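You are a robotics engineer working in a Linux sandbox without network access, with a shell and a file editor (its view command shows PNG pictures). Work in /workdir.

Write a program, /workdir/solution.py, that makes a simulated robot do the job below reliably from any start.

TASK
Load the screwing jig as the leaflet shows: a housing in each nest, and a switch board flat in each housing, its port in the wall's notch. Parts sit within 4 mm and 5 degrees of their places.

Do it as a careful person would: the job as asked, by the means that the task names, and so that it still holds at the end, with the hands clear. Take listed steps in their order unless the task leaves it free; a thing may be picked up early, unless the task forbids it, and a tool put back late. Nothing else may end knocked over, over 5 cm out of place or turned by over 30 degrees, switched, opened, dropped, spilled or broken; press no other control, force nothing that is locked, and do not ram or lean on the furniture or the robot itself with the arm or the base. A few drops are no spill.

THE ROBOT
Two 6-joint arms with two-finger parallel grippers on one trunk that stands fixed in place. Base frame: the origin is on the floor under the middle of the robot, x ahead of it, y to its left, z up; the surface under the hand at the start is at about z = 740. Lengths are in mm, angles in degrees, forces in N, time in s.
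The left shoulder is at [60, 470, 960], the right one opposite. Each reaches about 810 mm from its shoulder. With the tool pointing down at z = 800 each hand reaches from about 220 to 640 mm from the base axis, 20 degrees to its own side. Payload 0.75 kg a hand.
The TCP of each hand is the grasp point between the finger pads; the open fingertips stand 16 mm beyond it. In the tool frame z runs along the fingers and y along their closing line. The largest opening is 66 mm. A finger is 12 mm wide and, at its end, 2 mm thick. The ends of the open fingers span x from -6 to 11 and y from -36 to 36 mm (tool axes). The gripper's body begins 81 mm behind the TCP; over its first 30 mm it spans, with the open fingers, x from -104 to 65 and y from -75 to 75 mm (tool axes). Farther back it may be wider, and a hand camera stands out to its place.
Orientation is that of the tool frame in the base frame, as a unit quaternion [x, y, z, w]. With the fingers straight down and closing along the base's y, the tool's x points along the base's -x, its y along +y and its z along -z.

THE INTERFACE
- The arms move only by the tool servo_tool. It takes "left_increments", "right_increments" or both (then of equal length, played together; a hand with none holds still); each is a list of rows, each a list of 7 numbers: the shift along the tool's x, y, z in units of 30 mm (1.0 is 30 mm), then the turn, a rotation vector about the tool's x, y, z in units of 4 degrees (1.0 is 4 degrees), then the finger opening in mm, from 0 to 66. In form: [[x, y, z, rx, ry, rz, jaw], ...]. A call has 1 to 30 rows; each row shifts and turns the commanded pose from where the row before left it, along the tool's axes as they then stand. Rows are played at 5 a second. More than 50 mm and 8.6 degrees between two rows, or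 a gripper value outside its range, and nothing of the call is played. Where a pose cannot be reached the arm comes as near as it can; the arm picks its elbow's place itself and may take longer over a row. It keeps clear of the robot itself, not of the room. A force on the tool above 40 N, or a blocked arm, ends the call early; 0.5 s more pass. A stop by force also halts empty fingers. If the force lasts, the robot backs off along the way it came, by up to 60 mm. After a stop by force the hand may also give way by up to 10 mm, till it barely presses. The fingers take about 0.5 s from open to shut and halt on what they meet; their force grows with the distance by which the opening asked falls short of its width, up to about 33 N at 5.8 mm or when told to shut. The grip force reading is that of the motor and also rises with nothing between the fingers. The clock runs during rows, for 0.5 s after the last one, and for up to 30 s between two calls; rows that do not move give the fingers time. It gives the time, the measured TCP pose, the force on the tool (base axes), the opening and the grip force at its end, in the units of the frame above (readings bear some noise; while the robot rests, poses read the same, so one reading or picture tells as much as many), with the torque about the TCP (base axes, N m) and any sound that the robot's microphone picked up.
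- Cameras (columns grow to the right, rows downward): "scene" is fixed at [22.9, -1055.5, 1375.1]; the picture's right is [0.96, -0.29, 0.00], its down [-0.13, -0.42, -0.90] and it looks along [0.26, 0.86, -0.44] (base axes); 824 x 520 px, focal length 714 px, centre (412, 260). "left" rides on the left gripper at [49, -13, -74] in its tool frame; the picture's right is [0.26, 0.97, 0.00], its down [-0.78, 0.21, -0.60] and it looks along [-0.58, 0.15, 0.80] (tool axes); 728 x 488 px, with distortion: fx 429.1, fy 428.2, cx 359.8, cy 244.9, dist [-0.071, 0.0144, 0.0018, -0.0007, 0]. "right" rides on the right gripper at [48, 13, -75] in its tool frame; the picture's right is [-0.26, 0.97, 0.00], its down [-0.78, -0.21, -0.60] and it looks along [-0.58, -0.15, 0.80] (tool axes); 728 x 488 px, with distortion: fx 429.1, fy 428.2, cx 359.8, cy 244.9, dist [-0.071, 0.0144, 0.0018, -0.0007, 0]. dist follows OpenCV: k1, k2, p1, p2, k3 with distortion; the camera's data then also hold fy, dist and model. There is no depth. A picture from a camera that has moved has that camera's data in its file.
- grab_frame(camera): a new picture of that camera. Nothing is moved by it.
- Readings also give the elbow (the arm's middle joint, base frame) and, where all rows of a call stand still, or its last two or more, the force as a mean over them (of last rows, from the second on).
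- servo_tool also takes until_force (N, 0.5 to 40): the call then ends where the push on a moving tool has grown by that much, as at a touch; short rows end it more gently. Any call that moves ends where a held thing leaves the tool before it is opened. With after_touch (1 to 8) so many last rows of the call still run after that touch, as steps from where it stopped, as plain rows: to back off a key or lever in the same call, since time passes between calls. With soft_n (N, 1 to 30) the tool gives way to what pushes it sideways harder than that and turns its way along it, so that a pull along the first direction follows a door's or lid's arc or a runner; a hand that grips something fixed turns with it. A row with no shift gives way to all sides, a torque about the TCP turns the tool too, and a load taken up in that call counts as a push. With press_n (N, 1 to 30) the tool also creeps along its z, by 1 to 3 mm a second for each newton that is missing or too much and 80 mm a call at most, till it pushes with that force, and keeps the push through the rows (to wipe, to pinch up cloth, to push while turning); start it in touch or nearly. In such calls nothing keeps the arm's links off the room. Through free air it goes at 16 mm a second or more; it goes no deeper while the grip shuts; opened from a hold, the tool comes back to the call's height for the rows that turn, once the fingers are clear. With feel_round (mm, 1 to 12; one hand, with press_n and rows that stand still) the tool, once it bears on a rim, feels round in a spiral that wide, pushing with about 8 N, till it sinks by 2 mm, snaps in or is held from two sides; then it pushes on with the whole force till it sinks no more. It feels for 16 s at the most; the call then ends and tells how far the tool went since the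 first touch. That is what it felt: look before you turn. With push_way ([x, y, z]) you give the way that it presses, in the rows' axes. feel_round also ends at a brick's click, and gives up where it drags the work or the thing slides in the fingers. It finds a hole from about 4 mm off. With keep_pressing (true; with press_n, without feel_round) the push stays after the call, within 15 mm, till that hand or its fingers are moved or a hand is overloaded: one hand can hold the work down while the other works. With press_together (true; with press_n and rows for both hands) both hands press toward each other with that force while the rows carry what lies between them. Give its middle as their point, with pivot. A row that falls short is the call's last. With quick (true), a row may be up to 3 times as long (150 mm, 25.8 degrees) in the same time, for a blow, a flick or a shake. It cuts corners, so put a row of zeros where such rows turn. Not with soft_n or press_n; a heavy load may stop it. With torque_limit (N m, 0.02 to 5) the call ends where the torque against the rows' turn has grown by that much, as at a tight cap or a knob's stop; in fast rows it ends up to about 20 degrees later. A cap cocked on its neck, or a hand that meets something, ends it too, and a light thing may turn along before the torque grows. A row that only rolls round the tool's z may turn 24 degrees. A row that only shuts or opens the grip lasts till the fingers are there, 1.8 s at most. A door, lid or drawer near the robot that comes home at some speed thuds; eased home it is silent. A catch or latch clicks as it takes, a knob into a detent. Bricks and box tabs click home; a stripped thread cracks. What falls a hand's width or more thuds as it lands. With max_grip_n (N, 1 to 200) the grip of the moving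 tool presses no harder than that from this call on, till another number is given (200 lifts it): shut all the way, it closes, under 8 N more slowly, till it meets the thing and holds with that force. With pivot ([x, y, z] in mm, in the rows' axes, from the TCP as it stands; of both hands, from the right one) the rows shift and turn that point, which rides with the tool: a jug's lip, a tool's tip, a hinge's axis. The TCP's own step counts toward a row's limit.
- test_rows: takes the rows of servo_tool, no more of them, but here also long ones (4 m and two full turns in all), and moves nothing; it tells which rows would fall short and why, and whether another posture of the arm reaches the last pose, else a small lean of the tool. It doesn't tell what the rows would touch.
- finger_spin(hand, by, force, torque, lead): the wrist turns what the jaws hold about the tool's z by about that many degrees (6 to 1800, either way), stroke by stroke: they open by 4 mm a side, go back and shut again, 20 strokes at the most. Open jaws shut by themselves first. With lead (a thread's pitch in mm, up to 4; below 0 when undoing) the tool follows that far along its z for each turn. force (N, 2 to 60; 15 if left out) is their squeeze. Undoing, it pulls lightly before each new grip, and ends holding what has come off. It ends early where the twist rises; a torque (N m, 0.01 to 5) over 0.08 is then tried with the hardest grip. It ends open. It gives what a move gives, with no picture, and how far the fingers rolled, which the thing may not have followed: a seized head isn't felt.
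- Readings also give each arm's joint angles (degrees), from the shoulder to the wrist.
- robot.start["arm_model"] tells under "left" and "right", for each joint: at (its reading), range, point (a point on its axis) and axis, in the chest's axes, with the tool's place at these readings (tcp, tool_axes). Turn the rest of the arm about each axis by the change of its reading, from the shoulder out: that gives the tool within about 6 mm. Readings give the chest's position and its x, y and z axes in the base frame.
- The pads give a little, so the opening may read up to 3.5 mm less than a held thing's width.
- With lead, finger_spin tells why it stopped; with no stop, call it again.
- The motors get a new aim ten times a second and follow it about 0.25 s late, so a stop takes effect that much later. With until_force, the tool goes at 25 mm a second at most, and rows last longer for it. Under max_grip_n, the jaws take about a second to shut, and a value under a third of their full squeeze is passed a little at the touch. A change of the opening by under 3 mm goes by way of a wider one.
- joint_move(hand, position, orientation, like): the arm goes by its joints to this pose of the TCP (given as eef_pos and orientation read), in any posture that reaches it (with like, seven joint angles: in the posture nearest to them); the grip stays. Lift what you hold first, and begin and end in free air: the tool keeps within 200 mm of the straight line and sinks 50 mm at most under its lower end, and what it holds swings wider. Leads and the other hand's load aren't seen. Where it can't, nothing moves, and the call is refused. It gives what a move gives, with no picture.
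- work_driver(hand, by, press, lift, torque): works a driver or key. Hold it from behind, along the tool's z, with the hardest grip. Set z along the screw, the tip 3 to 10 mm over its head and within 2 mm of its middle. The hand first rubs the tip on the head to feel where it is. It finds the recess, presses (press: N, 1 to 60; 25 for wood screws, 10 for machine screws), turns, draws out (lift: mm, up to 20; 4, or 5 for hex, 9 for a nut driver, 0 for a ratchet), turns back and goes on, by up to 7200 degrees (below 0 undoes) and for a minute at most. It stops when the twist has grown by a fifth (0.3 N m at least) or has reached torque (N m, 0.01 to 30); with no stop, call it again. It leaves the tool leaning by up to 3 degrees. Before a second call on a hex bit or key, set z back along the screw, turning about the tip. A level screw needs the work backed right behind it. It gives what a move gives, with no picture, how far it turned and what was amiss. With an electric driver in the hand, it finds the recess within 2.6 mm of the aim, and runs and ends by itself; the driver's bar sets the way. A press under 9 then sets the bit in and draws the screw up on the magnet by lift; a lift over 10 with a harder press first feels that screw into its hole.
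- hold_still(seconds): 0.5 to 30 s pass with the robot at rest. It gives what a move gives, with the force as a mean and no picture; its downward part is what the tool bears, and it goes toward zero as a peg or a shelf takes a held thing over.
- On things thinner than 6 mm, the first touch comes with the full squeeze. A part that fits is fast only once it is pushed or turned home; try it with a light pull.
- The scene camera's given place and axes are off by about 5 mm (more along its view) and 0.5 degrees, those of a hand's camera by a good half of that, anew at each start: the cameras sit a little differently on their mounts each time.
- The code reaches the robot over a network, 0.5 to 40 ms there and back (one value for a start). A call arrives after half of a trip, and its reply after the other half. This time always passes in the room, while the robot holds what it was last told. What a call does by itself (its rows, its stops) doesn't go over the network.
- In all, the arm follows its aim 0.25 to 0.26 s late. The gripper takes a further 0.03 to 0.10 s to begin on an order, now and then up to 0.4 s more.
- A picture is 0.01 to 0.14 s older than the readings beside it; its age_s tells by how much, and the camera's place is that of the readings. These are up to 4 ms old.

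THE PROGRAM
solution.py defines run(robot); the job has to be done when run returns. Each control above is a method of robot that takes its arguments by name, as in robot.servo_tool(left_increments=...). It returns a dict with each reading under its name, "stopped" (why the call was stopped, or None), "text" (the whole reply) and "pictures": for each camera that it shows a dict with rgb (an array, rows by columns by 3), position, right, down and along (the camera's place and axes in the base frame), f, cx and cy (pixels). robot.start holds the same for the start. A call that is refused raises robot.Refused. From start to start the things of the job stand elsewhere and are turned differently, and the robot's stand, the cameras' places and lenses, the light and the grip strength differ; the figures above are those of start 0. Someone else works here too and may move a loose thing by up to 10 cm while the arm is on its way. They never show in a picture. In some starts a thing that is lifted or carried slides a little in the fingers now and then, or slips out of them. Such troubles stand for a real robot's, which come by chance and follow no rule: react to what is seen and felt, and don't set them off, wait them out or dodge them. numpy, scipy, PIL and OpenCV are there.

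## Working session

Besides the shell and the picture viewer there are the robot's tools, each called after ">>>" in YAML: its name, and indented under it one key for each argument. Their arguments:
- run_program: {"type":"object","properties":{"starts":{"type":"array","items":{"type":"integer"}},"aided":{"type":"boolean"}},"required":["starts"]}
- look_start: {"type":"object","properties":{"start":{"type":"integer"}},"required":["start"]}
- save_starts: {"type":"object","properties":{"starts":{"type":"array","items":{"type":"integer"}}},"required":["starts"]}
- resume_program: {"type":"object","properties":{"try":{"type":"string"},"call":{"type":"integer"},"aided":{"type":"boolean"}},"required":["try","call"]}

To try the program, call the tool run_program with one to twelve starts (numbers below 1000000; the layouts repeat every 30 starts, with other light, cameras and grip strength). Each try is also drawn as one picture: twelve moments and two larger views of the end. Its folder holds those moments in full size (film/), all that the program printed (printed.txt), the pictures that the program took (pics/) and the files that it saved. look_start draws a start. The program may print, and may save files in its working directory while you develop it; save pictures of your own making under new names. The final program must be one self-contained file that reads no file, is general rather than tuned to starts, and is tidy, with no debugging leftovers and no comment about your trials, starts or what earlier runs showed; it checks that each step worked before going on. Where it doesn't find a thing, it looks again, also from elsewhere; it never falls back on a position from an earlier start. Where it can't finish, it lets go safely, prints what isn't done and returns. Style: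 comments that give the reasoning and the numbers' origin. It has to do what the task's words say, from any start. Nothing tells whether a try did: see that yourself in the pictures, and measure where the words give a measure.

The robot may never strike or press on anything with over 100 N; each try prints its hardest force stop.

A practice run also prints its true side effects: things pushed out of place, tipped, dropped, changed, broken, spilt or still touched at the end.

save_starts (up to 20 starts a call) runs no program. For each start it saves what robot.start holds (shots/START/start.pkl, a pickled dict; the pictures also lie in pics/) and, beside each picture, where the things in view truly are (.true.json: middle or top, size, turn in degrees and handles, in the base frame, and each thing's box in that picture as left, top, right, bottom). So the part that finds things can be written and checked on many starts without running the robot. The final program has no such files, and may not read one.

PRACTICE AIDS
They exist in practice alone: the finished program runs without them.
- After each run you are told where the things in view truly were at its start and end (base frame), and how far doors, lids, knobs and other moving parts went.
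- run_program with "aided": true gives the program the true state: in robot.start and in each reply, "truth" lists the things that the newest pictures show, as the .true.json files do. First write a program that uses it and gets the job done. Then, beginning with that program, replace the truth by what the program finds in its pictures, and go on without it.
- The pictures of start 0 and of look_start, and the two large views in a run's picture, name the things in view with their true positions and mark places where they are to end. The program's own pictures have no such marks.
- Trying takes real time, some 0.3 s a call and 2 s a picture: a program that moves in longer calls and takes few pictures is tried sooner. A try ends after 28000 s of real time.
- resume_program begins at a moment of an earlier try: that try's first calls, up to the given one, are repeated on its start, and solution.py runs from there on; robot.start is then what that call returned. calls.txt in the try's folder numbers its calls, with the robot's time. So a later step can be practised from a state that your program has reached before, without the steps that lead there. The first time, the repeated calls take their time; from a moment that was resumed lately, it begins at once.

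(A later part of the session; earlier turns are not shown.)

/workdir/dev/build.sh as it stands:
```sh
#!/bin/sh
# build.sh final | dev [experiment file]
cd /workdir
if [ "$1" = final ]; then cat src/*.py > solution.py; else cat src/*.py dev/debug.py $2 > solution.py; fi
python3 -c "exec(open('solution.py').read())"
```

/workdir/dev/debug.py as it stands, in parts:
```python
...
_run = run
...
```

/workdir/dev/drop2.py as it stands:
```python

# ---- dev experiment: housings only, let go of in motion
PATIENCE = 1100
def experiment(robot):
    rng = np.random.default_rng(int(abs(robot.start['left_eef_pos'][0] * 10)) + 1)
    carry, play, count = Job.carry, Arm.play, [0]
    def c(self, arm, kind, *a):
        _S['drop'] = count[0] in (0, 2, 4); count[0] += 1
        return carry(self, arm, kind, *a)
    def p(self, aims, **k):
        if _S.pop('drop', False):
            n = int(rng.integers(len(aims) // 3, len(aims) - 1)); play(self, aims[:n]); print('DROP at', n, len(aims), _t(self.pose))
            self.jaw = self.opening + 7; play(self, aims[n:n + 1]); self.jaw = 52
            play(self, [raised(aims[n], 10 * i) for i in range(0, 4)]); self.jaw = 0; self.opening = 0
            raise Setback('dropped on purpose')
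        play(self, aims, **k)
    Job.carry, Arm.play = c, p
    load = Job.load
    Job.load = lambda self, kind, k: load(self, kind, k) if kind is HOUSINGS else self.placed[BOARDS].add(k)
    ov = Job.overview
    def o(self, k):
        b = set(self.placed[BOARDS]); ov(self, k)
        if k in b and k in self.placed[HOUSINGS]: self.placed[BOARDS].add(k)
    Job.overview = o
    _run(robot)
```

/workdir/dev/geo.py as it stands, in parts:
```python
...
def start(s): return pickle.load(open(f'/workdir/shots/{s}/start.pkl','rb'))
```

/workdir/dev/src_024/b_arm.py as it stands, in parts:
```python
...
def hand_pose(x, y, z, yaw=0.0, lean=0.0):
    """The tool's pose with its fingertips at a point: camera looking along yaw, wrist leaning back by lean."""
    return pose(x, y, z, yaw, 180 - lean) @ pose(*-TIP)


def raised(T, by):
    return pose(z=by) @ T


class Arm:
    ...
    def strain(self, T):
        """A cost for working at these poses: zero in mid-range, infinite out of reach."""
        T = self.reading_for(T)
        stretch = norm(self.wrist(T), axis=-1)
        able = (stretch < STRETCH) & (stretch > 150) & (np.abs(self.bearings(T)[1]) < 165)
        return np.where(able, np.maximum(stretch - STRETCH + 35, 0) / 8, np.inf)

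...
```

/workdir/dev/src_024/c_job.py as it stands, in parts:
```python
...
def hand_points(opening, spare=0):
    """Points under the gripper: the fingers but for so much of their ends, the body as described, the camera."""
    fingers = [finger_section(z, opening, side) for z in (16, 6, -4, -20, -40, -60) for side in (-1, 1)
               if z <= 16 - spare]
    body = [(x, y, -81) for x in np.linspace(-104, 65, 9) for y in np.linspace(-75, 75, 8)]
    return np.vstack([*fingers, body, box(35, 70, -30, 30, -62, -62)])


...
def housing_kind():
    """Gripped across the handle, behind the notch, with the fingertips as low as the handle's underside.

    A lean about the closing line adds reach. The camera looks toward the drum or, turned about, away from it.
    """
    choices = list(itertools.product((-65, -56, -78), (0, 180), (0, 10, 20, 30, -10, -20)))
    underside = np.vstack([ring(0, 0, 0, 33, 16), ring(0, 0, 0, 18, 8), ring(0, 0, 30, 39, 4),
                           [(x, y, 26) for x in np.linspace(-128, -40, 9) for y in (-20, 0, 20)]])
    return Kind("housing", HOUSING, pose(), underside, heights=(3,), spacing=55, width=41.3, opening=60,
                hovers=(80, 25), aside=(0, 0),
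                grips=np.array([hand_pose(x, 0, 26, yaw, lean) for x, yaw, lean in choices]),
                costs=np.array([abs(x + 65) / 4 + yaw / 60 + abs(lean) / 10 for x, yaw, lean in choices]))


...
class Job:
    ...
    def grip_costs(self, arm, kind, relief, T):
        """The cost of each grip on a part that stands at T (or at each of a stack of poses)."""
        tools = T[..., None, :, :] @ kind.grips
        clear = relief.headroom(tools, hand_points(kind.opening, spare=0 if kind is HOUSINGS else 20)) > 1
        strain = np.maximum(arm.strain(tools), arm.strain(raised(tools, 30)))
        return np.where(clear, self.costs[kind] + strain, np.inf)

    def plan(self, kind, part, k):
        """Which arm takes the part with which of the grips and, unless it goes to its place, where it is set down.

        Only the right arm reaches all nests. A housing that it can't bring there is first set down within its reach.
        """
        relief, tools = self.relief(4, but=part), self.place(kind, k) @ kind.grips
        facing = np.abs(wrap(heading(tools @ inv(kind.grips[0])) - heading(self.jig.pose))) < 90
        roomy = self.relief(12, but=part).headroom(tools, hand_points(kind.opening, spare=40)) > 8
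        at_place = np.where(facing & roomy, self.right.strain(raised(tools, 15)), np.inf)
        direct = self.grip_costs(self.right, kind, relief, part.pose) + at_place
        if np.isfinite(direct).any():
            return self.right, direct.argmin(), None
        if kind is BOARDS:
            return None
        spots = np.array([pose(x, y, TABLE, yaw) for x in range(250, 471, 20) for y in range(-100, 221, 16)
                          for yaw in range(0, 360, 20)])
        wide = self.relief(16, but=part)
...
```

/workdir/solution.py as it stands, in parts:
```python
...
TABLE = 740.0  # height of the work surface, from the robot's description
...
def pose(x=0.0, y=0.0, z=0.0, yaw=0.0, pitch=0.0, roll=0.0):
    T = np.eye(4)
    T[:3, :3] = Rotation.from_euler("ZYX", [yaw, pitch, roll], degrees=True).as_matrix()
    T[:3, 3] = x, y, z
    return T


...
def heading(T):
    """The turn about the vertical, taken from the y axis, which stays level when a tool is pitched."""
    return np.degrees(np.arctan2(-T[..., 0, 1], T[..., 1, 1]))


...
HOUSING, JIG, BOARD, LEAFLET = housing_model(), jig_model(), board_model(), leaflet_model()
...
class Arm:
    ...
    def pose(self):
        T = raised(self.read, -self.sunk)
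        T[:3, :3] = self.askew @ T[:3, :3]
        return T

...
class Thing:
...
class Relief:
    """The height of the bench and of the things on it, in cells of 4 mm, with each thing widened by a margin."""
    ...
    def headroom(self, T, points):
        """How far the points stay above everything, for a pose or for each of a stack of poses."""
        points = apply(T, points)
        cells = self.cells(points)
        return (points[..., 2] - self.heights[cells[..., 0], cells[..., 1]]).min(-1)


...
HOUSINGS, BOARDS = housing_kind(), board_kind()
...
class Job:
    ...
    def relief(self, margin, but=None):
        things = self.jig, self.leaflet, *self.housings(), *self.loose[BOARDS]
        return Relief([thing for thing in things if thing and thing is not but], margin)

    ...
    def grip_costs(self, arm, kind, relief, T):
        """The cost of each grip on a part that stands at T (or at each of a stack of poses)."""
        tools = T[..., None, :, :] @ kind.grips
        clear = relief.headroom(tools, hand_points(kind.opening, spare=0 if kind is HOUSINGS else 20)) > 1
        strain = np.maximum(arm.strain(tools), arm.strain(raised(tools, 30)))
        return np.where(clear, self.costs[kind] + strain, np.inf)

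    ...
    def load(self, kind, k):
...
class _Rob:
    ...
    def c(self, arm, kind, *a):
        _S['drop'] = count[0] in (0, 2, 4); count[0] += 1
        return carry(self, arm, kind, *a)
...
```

>>> run_program:
  starts: [7,8,9,13,18,22,25,28]
  aided: true

```text
start 7: the program ran to its end; ended at 384 s after 171 calls; force stops 0; side effects: none; picture: runs/027_start7/film.png
truly, at the start (base frame, mm): open fan housing middle [364.0, 19.0, 765.0], turned 29.0 degrees; switch board middle [253.0, -329.0, 755.0], turned -90.0 degrees; open fan housing middle [365.0, 184.0, 765.0], turned -99.0 degrees; switch board middle [315.0, -329.0, 755.0], turned -90.0 degrees; open fan housing middle [430.0, 307.0, 765.0], turned 91.0 degrees; switch board middle [377.0, -329.0, 755.0], turned -90.0 degrees; right spare rotor middle [340.0, 61.0, 780.0], turned to -0.0 degrees (shut 0.0, open 360.0); middle spare rotor middle [413.0, 176.0, 780.0], turned to -0.0 degrees (shut 0.0, open 360.0); leaflet middle [625.0, -106.0, 873.0], turned -98.0 degrees; left spare rotor middle [382.0, 306.0, 780.0], turned to -0.0 degrees (shut 0.0, open 360.0)
truly, at the end (base frame, mm): open fan housing middle [324.0, -212.0, 775.0], turned -91.0 degrees; switch board middle [253.0, -329.0, 755.0], turned -90.0 degrees; open fan housing middle [324.0, -120.0, 775.0], turned -89.0 degrees; switch board middle [315.0, -329.0, 755.0], turned -90.0 degrees; open fan housing middle [325.0, -28.0, 775.0], turned -90.0 degrees; switch board middle [377.0, -329.0, 755.0], turned -90.0 degrees; handle cover middle [325.0, -595.0, 749.0], turned -87.0 degrees; right spare rotor middle [373.0, -213.0, 790.0], turned to 1.4 degrees (shut 0.0, open 360.0);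 round guard middle [468.0, -580.0, 754.0], turned -90.0 degrees; front shell middle [401.0, -690.0, 759.0], turned -90.0 degrees; middle spare rotor middle [373.0, -119.0, 790.0], turned to -1.0 degrees (shut 0.0, open 360.0)
truly, parts that move: right spare rotor turns from 0 (shut) to 360 (open) degrees: -0 at the start, -0 to 1.4 on the way, 1.4 at the end; middle spare rotor turns from 0 (shut) to 360 (open) degrees: -0 at the start, -1.3 to 0.5 on the way, -1 at the end; left spare rotor turns from 0 (shut) to 360 (open) degrees: -0 at the start, -0.3 to 0.1 on the way, 0.1 at the end
    !! travel dropped on purpose
   !! carry dropped on purpose
  !! shift dropped on purpose
    !! travel dropped on purpose
   !! carry dropped on purpose
  !! shift dropped on purpose
The jig is loaded.

start 8: the program ran to its end; ended at 291 s after 157 calls; force stops 0; side effects: none; picture: runs/027_start8/film.png
truly, at the start (base frame, mm): open fan housing middle [386.0, -77.0, 765.0], turned 3.0 degrees; switch board middle [253.0, -429.0, 755.0], turned -90.0 degrees; open fan housing middle [331.0, 79.0, 765.0], turned -79.0 degrees; switch board middle [315.0, -429.0, 755.0], turned -90.0 degrees; open fan housing middle [354.0, 210.0, 765.0], turned -83.0 degrees; switch board middle [377.0, -429.0, 755.0], turned -90.0 degrees; right spare rotor middle [383.0, -28.0, 780.0], turned to -0.0 degrees (shut 0.0, open 360.0); middle spare rotor middle [378.0, 89.0, 780.0], turned to -0.0 degrees (shut 0.0, open 360.0); left spare rotor middle [402.0, 215.0, 780.0], turned to -0.0 degrees (shut 0.0, open 360.0); leaflet middle [661.0, -268.0, 873.0], turned -92.0 degrees
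truly, at the end (base frame, mm): open fan housing middle [325.0, -312.0, 775.0], turned -90.0 degrees; switch board middle [253.0, -429.0, 755.0], turned -90.0 degrees; open fan housing middle [324.0, -221.0, 775.0], turned -90.0 degrees; switch board middle [315.0, -429.0, 755.0], turned -90.0 degrees; open fan housing middle [325.0, -128.0, 775.0], turned -91.0 degrees; switch board middle [377.0, -429.0, 755.0], turned -90.0 degrees; right spare rotor middle [374.0, -312.0, 790.0], turned to 1.7 degrees (shut 0.0, open 360.0); middle spare rotor middle [372.0, -221.0, 790.0], turned to -0.9 degrees (shut 0.0, open 360.0); handle cover middle [325.0, -695.0, 749.0], turned -87.0 degrees; left spare rotor middle [373.0, -129.0, 790.0], turned to 0.2 degrees (shut 0.0, open 360.0); round guard middle [468.0, -680.0, 754.0], turned -90.0 degrees; leaflet middle [661.0, -268.0, 873.0], turned -92.0 degrees; front shell middle [401.0, -790.0, 759.0], turned -90.0 degrees
truly, parts that move: right spare rotor turns from 0 (shut) to 360 (open) degrees: -0 at the start, -0 to 1.7 on the way, 1.7 at the end; middle spare rotor turns from 0 (shut) to 360 (open) degrees: -0 at the start, -0.9 to -0 on the way, -0.9 at the end; left spare rotor turns from 0 (shut) to 360 (open) degrees: -0 at the start, -0.3 to 0.2 on the way, 0.2 at the end
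    !! travel dropped on purpose
   !! carry dropped on purpose
  !! shift dropped on purpose
    !! travel dropped on purpose
   !! carry dropped on purpose
  !! shift dropped on purpose
The jig is loaded.

start 9: the program ran to its end; ended at 405 s after 191 calls; force stops 0; side effects: none; picture: runs/027_start9/film.png
truly, at the start (base frame, mm): open fan housing middle [477.0, -24.0, 765.0], turned -1.0 degrees; switch board middle [303.0, -379.0, 755.0], turned -90.0 degrees; open fan housing middle [309.0, 66.0, 765.0], turned -97.0 degrees; switch board middle [365.0, -379.0, 755.0], turned -90.0 degrees; open fan housing middle [458.0, 226.0, 765.0], turned -114.0 degrees; switch board middle [427.0, -379.0, 755.0], turned -90.0 degrees; middle spare rotor middle [358.0, 60.0, 780.0], turned to -0.0 degrees (shut 0.0, open 360.0); left spare rotor middle [502.0, 206.0, 780.0], turned to -0.0 degrees (shut 0.0, open 360.0); right spare rotor middle [477.0, 25.0, 780.0], turned to 0.0 degrees (shut 0.0, open 360.0)
truly, at the end (base frame, mm): open fan housing middle [556.0, -73.0, 765.0], turned 20.0 degrees; switch board middle [303.0, -379.0, 755.0], turned -90.0 degrees; open fan housing middle [375.0, -262.0, 775.0], turned -90.0 degrees; switch board middle [365.0, -379.0, 755.0], turned -90.0 degrees; open fan housing middle [375.0, -170.0, 775.0], turned -90.0 degrees; switch board middle [427.0, -379.0, 755.0], turned -90.0 degrees; handle cover middle [375.0, -645.0, 749.0], turned -87.0 degrees; left spare rotor middle [423.0, -169.0, 790.0], turned to -0.1 degrees (shut 0.0, open 360.0); round guard middle [518.0, -630.0, 754.0], turned -90.0 degrees; front shell middle [451.0, -740.0, 759.0], turned -90.0 degrees
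truly, parts that move: middle spare rotor turns from 0 (shut) to 360 (open) degrees: -0 at the start, -0.9 to 0.3 on the way, -0.7 at the end; left spare rotor turns from 0 (shut) to 360 (open) degrees: -0 at the start, -0.7 to -0 on the way, -0.1 at the end; right spare rotor turns from 0 (shut) to 360 (open) degrees: 0 at the start, 0 to 1.7 on the way, 1.7 at the end
  !! shift dropped on purpose
  !! shift no grip reaches it
  !! shift no grip reaches it
  !! shift no grip reaches it
  !! shift no grip reaches it
  !! shift no grip reaches it
Not done (nests counted from the right): housing in nest 3, board in nest 3

start 13: the program ran to its end; ended at 454 s after 239 calls; force stops 0; side effects: none; picture: runs/027_start13/film.png
truly, at the start (base frame, mm): open fan housing middle [376.0, 123.0, 765.0], turned -86.0 degrees; switch board middle [303.0, -279.0, 755.0], turned -90.0 degrees; open fan housing middle [322.0, 239.0, 765.0], turned -90.0 degrees; switch board middle [365.0, -279.0, 755.0], turned -90.0 degrees; open fan housing middle [359.0, 351.0, 765.0], turned -85.0 degrees; switch board middle [427.0, -279.0, 755.0], turned -90.0 degrees; left spare rotor middle [407.0, 355.0, 780.0], turned to -0.0 degrees (shut 0.0, open 360.0); middle spare rotor middle [371.0, 239.0, 780.0], turned to -0.0 degrees (shut 0.0, open 360.0); right spare rotor middle [425.0, 126.0, 780.0], turned to 0.0 degrees (shut 0.0, open 360.0); leaflet middle [638.0, -99.0, 873.0], turned -100.0 degrees
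truly, at the end (base frame, mm): open fan housing middle [375.0, -162.0, 775.0], turned -90.0 degrees; switch board middle [303.0, -279.0, 755.0], turned -90.0 degrees; open fan housing middle [375.0, -70.0, 775.0], turned -90.0 degrees; switch board middle [365.0, -279.0, 755.0], turned -90.0 degrees; open fan housing middle [375.0, 22.0, 775.0], turned -89.0 degrees; handle cover middle [375.0, -545.0, 749.0], turned -87.0 degrees; round guard middle [518.0, -530.0, 754.0], turned -90.0 degrees; right spare rotor middle [423.0, -162.0, 790.0], turned to 1.1 degrees (shut 0.0, open 360.0); front shell middle [451.0, -640.0, 759.0], turned -90.0 degrees; middle spare rotor middle [424.0, -70.0, 790.0], turned to 0.5 degrees (shut 0.0, open 360.0)
truly, parts that move: left spare rotor turns from 0 (shut) to 360 (open) degrees: -0 at the start, -1.4 to -0 on the way, -1.4 at the end; middle spare rotor turns from 0 (shut) to 360 (open) degrees: -0 at the start, -0 to 1 on the way, 0.5 at the end; right spare rotor turns from 0 (shut) to 360 (open) degrees: 0 at the start, -0.8 to 1.1 on the way, 1.1 at the end
    !! travel dropped on purpose
   !! carry dropped on purpose
  !! shift dropped on purpose
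    !! travel the left arm was stopped (stopped in row 1 (left hand): the held thing left the tool; the commanded pose is now the measured one)
   !! carry the left arm was stopped (stopped in row 1 (left hand): the held thing left the tool; the commanded pose is now the measured one)
  !! shift the left arm was stopped (stopped in row 1 (left hand): the held thing left the tool; the commanded pose is now the measured one)
The jig is loaded.

start 18: the program ran to its end; ended at 265 s after 152 calls; force stops 0; side effects: none; picture: runs/027_start18/film.png
truly, at the start (base frame, mm): open fan housing middle [416.0, -186.0, 765.0], turned -90.0 degrees; switch board middle [253.0, -379.0, 755.0], turned -90.0 degrees; open fan housing middle [418.0, -6.0, 765.0], turned -7.0 degrees; switch board middle [315.0, -379.0, 755.0], turned -90.0 degrees; open fan housing middle [456.0, 240.0, 765.0], turned -82.0 degrees; switch board middle [377.0, -379.0, 755.0], turned -90.0 degrees; middle spare rotor middle [424.0, 42.0, 780.0], turned to -0.0 degrees (shut 0.0, open 360.0); right spare rotor middle [465.0, -186.0, 780.0], turned to 0.0 degrees (shut 0.0, open 360.0); left spare rotor middle [504.0, 247.0, 780.0], turned to -0.0 degrees (shut 0.0, open 360.0); leaflet middle [627.0, -106.0, 873.0], turned -93.0 degrees
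truly, at the end (base frame, mm): open fan housing middle [324.0, -263.0, 775.0], turned -90.0 degrees; switch board middle [253.0, -379.0, 755.0], turned -90.0 degrees; open fan housing middle [325.0, -170.0, 775.0], turned -90.0 degrees; switch board middle [315.0, -379.0, 755.0], turned -90.0 degrees; open fan housing middle [324.0, -78.0, 775.0], turned -90.0 degrees; switch board middle [377.0, -379.0, 755.0], turned -90.0 degrees; right spare rotor middle [372.0, -263.0, 790.0], turned to 0.4 degrees (shut 0.0, open 360.0); middle spare rotor middle [374.0, -170.0, 790.0], turned to 1.1 degrees (shut 0.0, open 360.0); handle cover middle [325.0, -645.0, 749.0], turned -87.0 degrees; left spare rotor middle [372.0, -77.0, 790.0], turned to 0.1 degrees (shut 0.0, open 360.0); front shell middle [401.0, -740.0, 759.0], turned -90.0 degrees
truly, parts that move: middle spare rotor turns from 0 (shut) to 360 (open) degrees: -0 at the start, -0 to 1.1 on the way, 1.1 at the end; right spare rotor turns from 0 (shut) to 360 (open) degrees: 0 at the start, -1.4 to 0.4 on the way, 0.4 at the end; left spare rotor turns from 0 (shut) to 360 (open) degrees: -0 at the start, -0 to 0.4 on the way, 0.1 at the end
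    !! travel dropped on purpose
   !! carry dropped on purpose
  !! shift dropped on purpose
    !! travel dropped on purpose
   !! carry dropped on purpose
  !! shift dropped on purpose
The jig is loaded.

start 22: the program ran to its end; ended at 377 s after 188 calls; force stops 0; side effects: none; picture: runs/027_start22/film.png
truly, at the start (base frame, mm): open fan housing middle [424.0, -9.0, 765.0], turned 10.0 degrees; switch board middle [353.0, -379.0, 755.0], turned -90.0 degrees; open fan housing middle [385.0, 205.0, 765.0], turned -151.0 degrees; switch board middle [415.0, -379.0, 755.0], turned -90.0 degrees; open fan housing middle [616.0, 211.0, 765.0], turned 82.0 degrees; switch board middle [477.0, -379.0, 755.0], turned -90.0 degrees; right spare rotor middle [416.0, 38.0, 780.0], turned to 0.0 degrees (shut 0.0, open 360.0); middle spare rotor middle [409.0, 162.0, 780.0], turned to -0.0 degrees (shut 0.0, open 360.0)
truly, at the end (base frame, mm): open fan housing middle [424.0, -262.0, 775.0], turned -90.0 degrees; switch board middle [353.0, -379.0, 755.0], turned -90.0 degrees; open fan housing middle [424.0, -170.0, 775.0], turned -89.0 degrees; switch board middle [415.0, -379.0, 755.0], turned -90.0 degrees; open fan housing middle [425.0, -78.0, 775.0], turned -90.0 degrees; switch board middle [477.0, -379.0, 755.0], turned -90.0 degrees; right spare rotor middle [473.0, -261.0, 790.0], turned to -1.3 degrees (shut 0.0, open 360.0); handle cover middle [425.0, -645.0, 749.0], turned -87.0 degrees; middle spare rotor middle [473.0, -169.0, 790.0], turned to 0.1 degrees (shut 0.0, open 360.0); round guard middle [568.0, -630.0, 754.0], turned -90.0 degrees; left spare rotor middle [474.0, -78.0, 790.0], turned to -1.9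 degrees (shut 0.0, open 360.0); front shell middle [501.0, -740.0, 759.0], turned -90.0 degrees
truly, parts that move: right spare rotor turns from 0 (shut) to 360 (open) degrees: 0 at the start, -1.6 to 0 on the way, -1.3 at the end; middle spare rotor turns from 0 (shut) to 360 (open) degrees: -0 at the start, -0.2 to 0.1 on the way, 0.1 at the end; left spare rotor turns from 0 (shut) to 360 (open) degrees: -0 at the start, -2 to -0 on the way, -1.9 at the end
    !! travel dropped on purpose
   !! carry dropped on purpose
  !! shift dropped on purpose
    !! travel dropped on purpose
   !! carry dropped on purpose
  !! shift dropped on purpose
The jig is loaded.

start 25: the program ran to its end; ended at 312 s after 172 calls; force stops 0; side effects: none; picture: runs/027_start25/film.png
truly, at the start (base frame, mm): open fan housing middle [402.0, -66.0, 765.0], turned -29.0 degrees; switch board middle [253.0, -429.0, 755.0], turned -90.0 degrees; open fan housing middle [403.0, 88.0, 765.0], turned -89.0 degrees; switch board middle [315.0, -429.0, 755.0], turned -90.0 degrees; open fan housing middle [308.0, 194.0, 765.0], turned -89.0 degrees; switch board middle [377.0, -429.0, 755.0], turned -90.0 degrees; left spare rotor middle [356.0, 195.0, 780.0], turned to -0.0 degrees (shut 0.0, open 360.0); right spare rotor middle [425.0, -24.0, 780.0], turned to 0.0 degrees (shut 0.0, open 360.0); middle spare rotor middle [452.0, 88.0, 780.0], turned to -0.0 degrees (shut 0.0, open 360.0); leaflet middle [618.0, -78.0, 873.0], turned -92.0 degrees
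truly, at the end (base frame, mm): open fan housing middle [324.0, -312.0, 775.0], turned -90.0 degrees; switch board middle [253.0, -429.0, 755.0], turned -90.0 degrees; open fan housing middle [325.0, -220.0, 775.0], turned -90.0 degrees; switch board middle [315.0, -429.0, 755.0], turned -90.0 degrees; open fan housing middle [324.0, -128.0, 775.0], turned -90.0 degrees; switch board middle [377.0, -429.0, 755.0], turned -90.0 degrees; right spare rotor middle [373.0, -311.0, 790.0], turned to 2.2 degrees (shut 0.0, open 360.0); middle spare rotor middle [374.0, -220.0, 790.0], turned to -0.7 degrees (shut 0.0, open 360.0); left spare rotor middle [372.0, -128.0, 790.0], turned to -0.4 degrees (shut 0.0, open 360.0); handle cover middle [325.0, -695.0, 749.0], turned -87.0 degrees; round guard middle [468.0, -680.0, 754.0], turned -90.0 degrees
truly, parts that move: left spare rotor turns from 0 (shut) to 360 (open) degrees: -0 at the start, -0.4 to -0 on the way, -0.4 at the end; right spare rotor turns from 0 (shut) to 360 (open) degrees: 0 at the start, 0 to 2.2 on the way, 2.2 at the end; middle spare rotor turns from 0 (shut) to 360 (open) degrees: -0 at the start, -0.8 to -0 on the way, -0.7 at the end
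    !! travel dropped on purpose
   !! carry dropped on purpose
  !! shift dropped on purpose
    !! travel dropped on purpose
   !! carry dropped on purpose
  !! shift dropped on purpose
The jig is loaded.

start 28: the program ran to its end; ended at 352 s after 157 calls; force stops 0; side effects: none; picture: runs/027_start28/film.png
truly, at the start (base frame, mm): open fan housing middle [427.0, 59.0, 765.0], turned 66.0 degrees; switch board middle [353.0, -329.0, 755.0], turned -90.0 degrees; open fan housing middle [371.0, 197.0, 765.0], turned -88.0 degrees; switch board middle [415.0, -329.0, 755.0], turned -90.0 degrees; open fan housing middle [398.0, 309.0, 765.0], turned -81.0 degrees; switch board middle [477.0, -329.0, 755.0], turned -90.0 degrees; right spare rotor middle [383.0, 78.0, 780.0], turned to 0.0 degrees (shut 0.0, open 360.0); left spare rotor middle [446.0, 317.0, 780.0], turned to -0.0 degrees (shut 0.0, open 360.0); middle spare rotor middle [420.0, 198.0, 780.0], turned to -0.0 degrees (shut 0.0, open 360.0); leaflet middle [650.0, -15.0, 873.0], turned -90.0 degrees
truly, at the end (base frame, mm): open fan housing middle [424.0, -212.0, 775.0], turned -90.0 degrees; switch board middle [353.0, -329.0, 755.0], turned -90.0 degrees; open fan housing middle [424.0, -121.0, 775.0], turned -90.0 degrees; switch board middle [415.0, -329.0, 755.0], turned -90.0 degrees; open fan housing middle [424.0, -28.0, 775.0], turned -89.0 degrees; switch board middle [477.0, -329.0, 755.0], turned -90.0 degrees; handle cover middle [425.0, -595.0, 749.0], turned -87.0 degrees; right spare rotor middle [472.0, -212.0, 790.0], turned to -0.2 degrees (shut 0.0, open 360.0); round guard middle [568.0, -580.0, 754.0], turned -90.0 degrees;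 middle spare rotor middle [472.0, -121.0, 790.0], turned to 0.9 degrees (shut 0.0, open 360.0); front shell middle [501.0, -690.0, 759.0], turned -90.0 degrees
truly, parts that move: right spare rotor turns from 0 (shut) to 360 (open) degrees: 0 at the start, -0.7 to 0.4 on the way, -0.2 at the end; left spare rotor turns from 0 (shut) to 360 (open) degrees: -0 at the start, -0.2 to 0.2 on the way, 0 at the end; middle spare rotor turns from 0 (shut) to 360 (open) degrees: -0 at the start, -0 to 0.9 on the way, 0.9 at the end
    !! travel dropped on purpose
   !! carry dropped on purpose
  !! shift dropped on purpose
    !! travel dropped on purpose
   !! carry dropped on purpose
  !! shift dropped on purpose
The jig is loaded.
```

```bash
cd /workdir; cp dev/final_024.py solution.py; grep -m3 'H\[ 5[3-5]\|L fit' runs/027_start9/log.txt | cut -c1-160; grep 'look.*H\[ 5[2-6]' runs/027_start9/log.txt | tail -2 | cut -c1-160; cat > dev/mc.py <<'E'
# share of moved housings that no grip reaches
from lib import *
class R: pass
def layout(s):
    th={}
    for f in glob.glob(f'/workdir/shots/{s}/pics/*.true.json'):
        for t in json.load(open(f))['things']: th[(t['name'],tuple(t['centre']))]=t
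    g=lambda n:[t for (k,_),t in th.items() if k==n]
    H=[pose(*t['centre'][:2],TABLE,t['yaw']+90)@pose(44.5) for t in g('open fan housing')]
    b=sorted(t['centre'] for t in g('switch board'))[1]
    L=[t for t in g('leaflet') if t['centre'][1]>-600]
    return H,pose(b[0]+10,b[1]+210,750),(pose(*L[0]['centre'][:2],TABLE,L[0]['yaw']+90)@pose(-96) if L else None)
r=R(); r.start=pickle.load(open('/workdir/shots/1/start.pkl','rb')); J=Job(r); rng=np.random.default_rng(0)
def cases(n):
    for s in range(30):
        H,jig,L=layout(s)
        for i,T in enumerate(H):
            for _ in range(n):
                a,d=rng.uniform(0,7),rng.uniform(60,100); c=T@pose(-44.5)
                M=pose(d*np.cos(a),d*np.sin(a))@c@pose(yaw=rng.uniform(-25,25))@pose(44.5)
                J.jig=Thing(JIG,jig); J.leaflet=L is not None and Thing(LEAFLET,L); J.loose[HOUSINGS]=[Thing(HOUSING,h) for j,h in enumerate(H) if j!=i]
                foot=np.c_[HOUSINGS.underside[:,:2],np.zeros(len(HOUSINGS.underside))]
                if J.relief(6).headroom(M,foot)<-.5: continue
                p=Thing(HOUSING,M); J.loose[HOUSINGS].append(p); yield s,p
if __name__=='__main__':
    n=0; bad=[]
    for s,p in cases(int(sys.argv[1])):
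        n+=1; rel=J.relief(4,but=p)
        if not any(np.isfinite(J.grip_costs(a,HOUSINGS,rel,p.pose)).any() for a in (J.left,J.right)):
            alone=Relief([t for t in (J.jig,J.leaflet) if t],4)
            if not any(np.isfinite(J.grip_costs(a,HOUSINGS,alone,p.pose)).any() for a in (J.left,J.right)):
                reach=any(np.isfinite(J.grip_costs(a,HOUSINGS,Relief([],4),p.pose)).any() for a in (J.left,J.right))
                bad.append((s,*(p.pose@pose(-44.5))[:2,3].round(),round(heading(p.pose)),int(reach)))
    print(n,len(bad),'blocked (not reach):',sum(b[-1] for b in bad)); print([tuple(map(int,b)) for b in bad[:40]])
E
cd dev; time python3 mc.py 10
```

```text
     ~ L fit[592.  -96.5 737.9  -7.3  -6.3  -3.5] n235 0.49 sd[0.85 0.37 0.85 0.34 0.46 0.35]
     ~ L fit[585.  -93.  744.4  -6.5 -10.2  -2.8] n226 0.53 sd[0.7  0.48 0.79 0.32 0.45 0.29]
     ~ L fit[596.8 -74.1 735.2  -4.7   0.7  -0.7] n222 0.78 sd[0.83 0.26 0.63 0.19 0.51 0.24]
385 5 blocked (not reach): 0
[(9, 553, -18, 105, 0), (22, 710, 186, 171, 0), (26, 631, -93, 91, 0), (26, 614, -107, 100, 0), (26, 617, -98, 100, 0)]
real	0m27.433s
user	0m27.445s
sys	0m0.068s
```

```bash
cd /workdir; python3 - <<'E'
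def edit(p,pairs):
    s=open(p).read()
    for a,b in pairs:
        assert s.count(a)==1,(s.count(a),a); s=s.replace(a,b)
    open(p,'w').write(s)
edit('src/c_job.py',[
('''    A lean about the closing line adds reach. The camera looks toward the drum or, turned about, away from it.
    """
    choices = list(itertools.product((-65, -56, -78), (0, 180), (0, 10, 20, 30, -10, -20)))
''','''    A lean about the closing line adds reach. The camera looks toward the drum or, turned about, away from it.
    As a last resort the hand also rolls about the handle, and goes lower by as much as that lifts one fingertip.
    """
    choices = [*itertools.product((-65, -56, -78), (0, 180), (0, 10, 20, 30, -10, -20), (0,)),
               *itertools.product((-65,), (0, 180), (0, 20, 30, 40), (10, -10, 18, -18))]
    grips = [pose(x, 0, 26 - 21 * abs(np.tan(np.radians(roll))), roll=roll) @ hand_pose(0, 0, 0, yaw, lean)
             for x, yaw, lean, roll in choices]
    costs = [abs(x + 65) / 4 + yaw / 60 + abs(lean) / 10 + abs(roll) for x, yaw, lean, roll in choices]
'''),
('''                hovers=(80, 25), aside=(0, 0),
                grips=np.array([hand_pose(x, 0, 26, yaw, lean) for x, yaw, lean in choices]),
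                costs=np.array([abs(x + 65) / 4 + yaw / 60 + abs(lean) / 10 for x, yaw, lean in choices]))
''','''                hovers=(80, 25), aside=(0, 0), grips=np.array(grips), costs=np.array(costs))
'''),
('''        at_place = np.where(facing & roomy, self.right''','''        square = np.abs(kind.grips[:, 2, 1]) < 0.01  # the closing line is level
        at_place = np.where(facing & square & roomy, self.right'''),
])
E
cd dev; python3 mc.py 25; cat > t12.py <<'E'
from mc import *
import resource
n=0;t=time.time();none=[];rolled=0
for s,p in cases(1):
    pl=J.plan(HOUSINGS,p,0); n+=1
    if pl is None: none.append((s,p.pose[:2,3].round(),round(heading(p.pose))))
    elif pl[1]>=36: rolled+=1
print(n,none,rolled,(time.time()-t)/n,resource.getrusage(0).ru_maxrss/1e3)
H,jig,L=layout(9); J.jig=Thing(JIG,jig); J.leaflet=Thing(LEAFLET,L); p=Thing(HOUSING,pose(556,-73,740,110)@pose(44.5)); J.loose[HOUSINGS]=[p]; J.placed[HOUSINGS]={0,1}
pl=J.plan(HOUSINGS,p,2); print(pl and (pl[0].side,pl[1],pl[2][:2,3],heading(pl[2])))
E
timeout 500 python3 t12.py
```

```text
926 0 blocked (not reach): 0
[]
32 [(9, array([564., 232.]), -13), (16, array([454., 176.]), -21), (17, array([488., 234.]), -4), (19, array([530., 275.]), -166), (23, array([442., 176.]), -178)] 0 0.8496957346796989 854.652Traceback (most recent call last):
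  File "/workdir/dev/t12.py", line 10, in <module>
    pl=J.plan(HOUSINGS,p,2); print(pl and (pl[0].side,pl[1],pl[2][:2,3],heading(pl[2])))
  File "<string>", line 1092, in plan
  File "<string>", line 804, in relief
  File "<string>", line 689, in __init__
  File "<string>", line 45, in apply
AttributeError: 'NoneType' object has no attribute 'ndim'
```

```bash
cd /workdir; python3 - <<'E'
p='src/c_job.py'; s=open(p).read()
a=s[s.index("        tools = T[..., None, :, :] @ kind.grips\n"):s.index("    def plan(self")]
b='''        points = hand_points(kind.opening, spare=0 if kind is HOUSINGS else 20)
        strains = [np.where(relief.headroom(tool, points) > 1,
                            np.maximum(arm.strain(tool), arm.strain(raised(tool, 30))), np.inf)
                   for tool in (T @ grip for grip in kind.grips)]
        return self.costs[kind] + np.stack(strains, -1)

'''
open(p,'w').write(s.replace(a,b))
E
cd dev; sed -i 's/J.leaflet=Thing(LEAFLET,L); p=/J.leaflet=Thing(LEAFLET,pose(597,-74,740,-4)); p=/; s/    pl=J.plan(HOUSINGS,p,0); n+=1/    J.loose[HOUSINGS]=[p]; J.placed[HOUSINGS]={0,1}; pl=J.plan(HOUSINGS,p,2); J.placed[HOUSINGS]=set(); n+=1/; s/cases(1)/cases(3)/' t12.py; timeout 550 python3 t12.py
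python3 - <<'E'
s=open('/workdir/dev/drop2.py').read()
s=s.replace("_S['drop'] = count[0] in (0, 2, 4); count[0] += 1","count[0] += 1")
s=s.replace("    _run(robot)","""    plan, used = Job.plan, []
    def pl(self, kind, part, k):
        # every housing is first relayed once with a rolled grip
        if part not in used and len(used) < 3:
            keep = self.costs[kind]; self.costs[kind] = c = keep.copy(); c[36:] = rng.uniform(0, 3, len(c) - 36); c[:36] += 100
            g = self.grip_costs; n = [0]
            def gc(*a):
                n[0] += 1; r = g(*a); return r + np.inf if n[0] == 1 else r
            self.grip_costs = gc; r = plan(self, kind, part, k); del self.grip_costs; self.costs[kind] = keep
            if r: used.append(part); print('ROLLED', r[1]); return r
        return plan(self, kind, part, k)
    Job.plan = pl
    _run(robot)""")
open('/workdir/dev/roll.py','w').write(s)
E
cd ..; dev/build.sh dev dev/roll.py
```

```text
108 [] 0 1.605730368031396 120.84
('right', np.int64(39), array([410.,  60.]), np.float64(80.0))
```

>>> run_program:
  starts: [9,26,12,20]
  aided: true

```text
start 9: the program ran to its end; ended at 289 s after 153 calls; force stops 0; side effects: none; picture: runs/028_start9/film.png
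truly, at the start (base frame, mm): open fan housing middle [477.0, -24.0, 765.0], turned -1.0 degrees; switch board middle [303.0, -379.0, 755.0], turned -90.0 degrees; open fan housing middle [309.0, 66.0, 765.0], turned -97.0 degrees; switch board middle [365.0, -379.0, 755.0], turned -90.0 degrees; open fan housing middle [458.0, 226.0, 765.0], turned -114.0 degrees; switch board middle [427.0, -379.0, 755.0], turned -90.0 degrees; middle spare rotor middle [358.0, 60.0, 780.0], turned to -0.0 degrees (shut 0.0, open 360.0); left spare rotor middle [502.0, 206.0, 780.0], turned to -0.0 degrees (shut 0.0, open 360.0); right spare rotor middle [477.0, 25.0, 780.0], turned to 0.0 degrees (shut 0.0, open 360.0)
truly, at the end (base frame, mm): open fan housing middle [375.0, -170.0, 775.0], turned -90.0 degrees; switch board middle [303.0, -379.0, 755.0], turned -90.0 degrees; open fan housing middle [375.0, -262.0, 775.0], turned -90.0 degrees; switch board middle [365.0, -379.0, 755.0], turned -90.0 degrees; open fan housing middle [375.0, -78.0, 775.0], turned -90.0 degrees; switch board middle [427.0, -379.0, 755.0], turned -90.0 degrees; handle cover middle [375.0, -645.0, 749.0], turned -87.0 degrees; round guard middle [518.0, -630.0, 754.0], turned -90.0 degrees; left spare rotor middle [424.0, -78.0, 790.0], turned to -1.7 degrees (shut 0.0, open 360.0); front shell middle [451.0, -740.0, 759.0], turned -90.0 degrees
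truly, parts that move: middle spare rotor turns from 0 (shut) to 360 (open) degrees: -0 at the start, -0 to 1.5 on the way, 1.5 at the end; left spare rotor turns from 0 (shut) to 360 (open) degrees: -0 at the start, -1.8 to -0 on the way, -1.7 at the end; right spare rotor turns from 0 (shut) to 360 (open) degrees: 0 at the start, -0.5 to 0.2 on the way, -0.5 at the end
The jig is loaded.

start 26: the program ran to its end; ended at 311 s after 154 calls; force stops 0; side effects: none; picture: runs/028_start26/film.png
truly, at the start (base frame, mm): open fan housing middle [557.0, -142.0, 765.0], turned -10.0 degrees; switch board middle [353.0, -429.0, 755.0], turned -90.0 degrees; open fan housing middle [374.0, 33.0, 765.0], turned -78.0 degrees; switch board middle [415.0, -429.0, 755.0], turned -90.0 degrees; open fan housing middle [357.0, 172.0, 765.0], turned -104.0 degrees; switch board middle [477.0, -429.0, 755.0], turned -90.0 degrees; left spare rotor middle [404.0, 160.0, 780.0], turned to -0.0 degrees (shut 0.0, open 360.0); middle spare rotor middle [421.0, 43.0, 780.0], turned to -0.0 degrees (shut 0.0, open 360.0); right spare rotor middle [565.0, -95.0, 780.0], turned to 0.0 degrees (shut 0.0, open 360.0); leaflet middle [768.0, -177.0, 873.0], turned -92.0 degrees
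truly, at the end (base frame, mm): open fan housing middle [424.0, -313.0, 775.0], turned -90.0 degrees; switch board middle [353.0, -429.0, 755.0], turned -90.0 degrees; open fan housing middle [425.0, -221.0, 775.0], turned -90.0 degrees; switch board middle [415.0, -429.0, 755.0], turned -90.0 degrees; open fan housing middle [426.0, -128.0, 775.0], turned -90.0 degrees; switch board middle [477.0, -429.0, 755.0], turned -90.0 degrees; right spare rotor middle [473.0, -313.0, 790.0], turned to -0.1 degrees (shut 0.0, open 360.0); middle spare rotor middle [474.0, -221.0, 790.0], turned to 2.1 degrees (shut 0.0, open 360.0); handle cover middle [425.0, -695.0, 749.0], turned -87.0 degrees; left spare rotor middle [474.0, -128.0, 790.0], turned to 1.4 degrees (shut 0.0, open 360.0); round guard middle [568.0, -680.0, 754.0], turned -90.0 degrees
truly, parts that move: left spare rotor turns from 0 (shut) to 360 (open) degrees: -0 at the start, -0 to 1.6 on the way, 1.4 at the end; middle spare rotor turns from 0 (shut) to 360 (open) degrees: -0 at the start, -0 to 2.1 on the way, 2.1 at the end; right spare rotor turns from 0 (shut) to 360 (open) degrees: 0 at the start, -0.6 to 0 on the way, -0.1 at the end
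    !! see_held the part can't be made out in the hand
   !! pick the part can't be made out in the hand
  !! shift the part can't be made out in the hand
    !! see_held the part can't be made out in the hand
   !! pick the part can't be made out in the hand
  !! shift the part can't be made out in the hand
The jig is loaded.

start 12: the program ran to its end; ended at 382 s after 188 calls; force stops 0; side effects: none; picture: runs/028_start12/film.png
truly, at the start (base frame, mm): open fan housing middle [448.0, -83.0, 765.0], turned 4.0 degrees; switch board middle [303.0, -429.0, 755.0], turned -90.0 degrees; open fan housing middle [403.0, 100.0, 765.0], turned -81.0 degrees; switch board middle [365.0, -429.0, 755.0], turned -90.0 degrees; open fan housing middle [360.0, 210.0, 765.0], turned 90.0 degrees; switch board middle [427.0, -429.0, 755.0], turned -90.0 degrees; left spare rotor middle [311.0, 210.0, 780.0], turned to -0.0 degrees (shut 0.0, open 360.0); right spare rotor middle [445.0, -35.0, 780.0], turned to 0.0 degrees (shut 0.0, open 360.0); middle spare rotor middle [451.0, 108.0, 780.0], turned to -0.0 degrees (shut 0.0, open 360.0); leaflet middle [667.0, -296.0, 873.0], turned -88.0 degrees
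truly, at the end (base frame, mm): open fan housing middle [375.0, -312.0, 775.0], turned -90.0 degrees; switch board middle [303.0, -429.0, 755.0], turned -90.0 degrees; open fan housing middle [375.0, -220.0, 775.0], turned -90.0 degrees; switch board middle [365.0, -429.0, 755.0], turned -90.0 degrees; open fan housing middle [374.0, -129.0, 775.0], turned -90.0 degrees; switch board middle [427.0, -429.0, 755.0], turned -90.0 degrees; right spare rotor middle [424.0, -312.0, 790.0], turned to 0.9 degrees (shut 0.0, open 360.0); middle spare rotor middle [424.0, -220.0, 790.0], turned to 0.7 degrees (shut 0.0, open 360.0); handle cover middle [375.0, -695.0, 749.0], turned -87.0 degrees; left spare rotor middle [422.0, -129.0, 790.0], turned to 0.1 degrees (shut 0.0, open 360.0); round guard middle [518.0, -680.0, 754.0], turned -90.0 degrees; leaflet middle [667.0, -296.0, 873.0], turned -88.0 degrees
truly, parts that move: left spare rotor turns from 0 (shut) to 360 (open) degrees: -0 at the start, -0 to 0.3 on the way, 0.1 at the end; right spare rotor turns from 0 (shut) to 360 (open) degrees: 0 at the start, 0 to 0.9 on the way, 0.9 at the end; middle spare rotor turns from 0 (shut) to 360 (open) degrees: -0 at the start, -0 to 1.6 on the way, 0.7 at the end
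   !! pick it is no longer where it was seen
  !! shift it is no longer where it was seen
    !! see_held the part can't be made out in the hand
   !! carry the part can't be made out in the hand
  !! shift the part can't be made out in the hand
The jig is loaded.

start 20: the program ran to its end; ended at 312 s after 163 calls; force stops 0; side effects: none; picture: runs/028_start20/film.png
truly, at the start (base frame, mm): open fan housing middle [400.0, -62.0, 765.0], turned 15.0 degrees; switch board middle [303.0, -429.0, 755.0], turned -90.0 degrees; open fan housing middle [354.0, 112.0, 765.0], turned -89.0 degrees; switch board middle [365.0, -429.0, 755.0], turned -90.0 degrees; open fan housing middle [367.0, 240.0, 765.0], turned 87.0 degrees; switch board middle [427.0, -429.0, 755.0], turned -90.0 degrees; middle spare rotor middle [402.0, 113.0, 780.0], turned to -0.0 degrees (shut 0.0, open 360.0); left spare rotor middle [318.0, 242.0, 780.0], turned to -0.0 degrees (shut 0.0, open 360.0); right spare rotor middle [387.0, -15.0, 780.0], turned to -0.0 degrees (shut 0.0, open 360.0); leaflet middle [697.0, -98.0, 873.0], turned -81.0 degrees
truly, at the end (base frame, mm): open fan housing middle [376.0, -312.0, 775.0], turned -90.0 degrees; switch board middle [303.0, -429.0, 755.0], turned -90.0 degrees; open fan housing middle [375.0, -220.0, 775.0], turned -90.0 degrees; switch board middle [365.0, -429.0, 755.0], turned -90.0 degrees; open fan housing middle [375.0, -128.0, 775.0], turned -90.0 degrees; switch board middle [427.0, -429.0, 755.0], turned -90.0 degrees; right spare rotor middle [424.0, -312.0, 790.0], turned to -0.6 degrees (shut 0.0, open 360.0); middle spare rotor middle [423.0, -219.0, 790.0], turned to 0.2 degrees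 (shut 0.0, open 360.0); handle cover middle [375.0, -695.0, 749.0], turned -87.0 degrees; left spare rotor middle [423.0, -127.0, 790.0], turned to -0.4 degrees (shut 0.0, open 360.0); round guard middle [518.0, -680.0, 754.0], turned -90.0 degrees
truly, parts that move: middle spare rotor turns from 0 (shut) to 360 (open) degrees: -0 at the start, -1 to 0.2 on the way, 0.2 at the end; left spare rotor turns from 0 (shut) to 360 (open) degrees: -0 at the start, -0.8 to -0 on the way, -0.4 at the end; right spare rotor turns from 0 (shut) to 360 (open) degrees: -0 at the start, -1 to -0 on the way, -0.6 at the end
   !! pick it is no longer where it was seen
  !! shift it is no longer where it was seen
The jig is loaded.
```

```bash
cd /workdir; cp dev/final_024.py solution.py; python3 - <<'E'
import re,glob
for f in sorted(glob.glob('runs/028*/log.txt')):
    L=open(f).read().splitlines(); print(f[5:17],[l for l in L if l.startswith('ROLLED')])
    for i,l in enumerate(L):
        if l.strip().startswith('!! see_held'):
            j=max(k for k in range(i) if '# shot' in L[k]); print('\n'.join(x.strip()[:135] for x in L[j-3:min(i,j+4)]))
E
```

```text
028_start12/ ['ROLLED 53', 'ROLLED 67', 'ROLLED 51']
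> carry left housing H[455.5 131.7 748.2  10.3  -1.7  -0. ] [-35.5   7.4  72.8   4.3  39.9 -15.6] [410.  12. 764.  20.   0.   0.]
> travel left [341.2 -13.8 798.9  37.7 -36.6 -23. ] 0
. c76 t171 l18 [340.6 -13.5 799.4  37.3 -36.8 -22.9] err [-0.6  0.3  0.6] r511 F [-3.2, 11.9, 3.5] w 40.1
# shot 27 c77 left askew [ 0.  -2.7  0. ] sunk -4.0
~ H fit[409.7  12.5 764.6  19.9  -0.1   0.4] n203 0.53 sd[0.19 0.32 0.1  0.26 0.07 0.14]
~ H fit[409.7  12.7 764.6  19.9  -0.1   0.4] n203 0.53 sd[0.18 0.29 0.1  0.25 0.07 0.13]
~ H fit[409.8  12.5 764.6  19.9  -0.1   0.3] n203 0.54 sd[0.19 0.36 0.09 0.26 0.07 0.16]
028_start20/ ['ROLLED 64', 'ROLLED 36', 'ROLLED 41']
028_start26/ ['ROLLED 48', 'ROLLED 59', 'ROLLED 55']
~ H fit[ 567.6 -101.2  736.8   76.7    0.4    0.2] n241 0.51 sd[0.26 0.19 0.11 0.24 0.1  0.1 ]
. c21 t68 r2 [ 552.3 -172.1  772.2   67.7  -38.6   13.6] r523 F [-9.6, -3.9, 3.0] w 40.8
. c22 t70 r5 [ 553.1 -171.7  783.    68.   -38.9   13.2] err [0.8 0.4 0.8] r523 F [14.5, 5.4, -7.3] w 40.5
# shot 8 c23 right askew [ 0.  -2.1  0. ] sunk -0.1
~ H fit[568.6 -99.  747.8  78.   -0.3  -0.1] n203 0.53 sd[0.16 0.21 0.09 0.22 0.06 0.08]
~ H fit[568.6 -99.  747.8  78.   -0.3  -0.1] n204 0.54 sd[0.16 0.21 0.09 0.23 0.06 0.08]
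~ H fit[568.6 -99.  747.8  78.   -0.3  -0.1] n203 0.53 sd[0.16 0.21 0.09 0.22 0.06 0.08]
~ H fit[417.7  42.2 735.4  12.7   0.5   0.2] n343 0.59 sd[0.17 0.12 0.16 0.15 0.09 0.06]
. c65 t149 l2 [ 355.5   34.5  770.6 -174.3  -19.9   19.9] r506 F [-4.7, 2.9, 3.7] w 40.2
. c66 t150 l4 [ 355.7   34.   780.  -174.9  -19.5   20.3] err [ 0.2 -0.5 -0.6] r506 F [9.8, -9.1, -6.7] w 40.2
# shot 22 c67 left askew [-1.8  1.1 -0. ] sunk -0.2
028_start9/l ['ROLLED 44', 'ROLLED 39', 'ROLLED 54']
```

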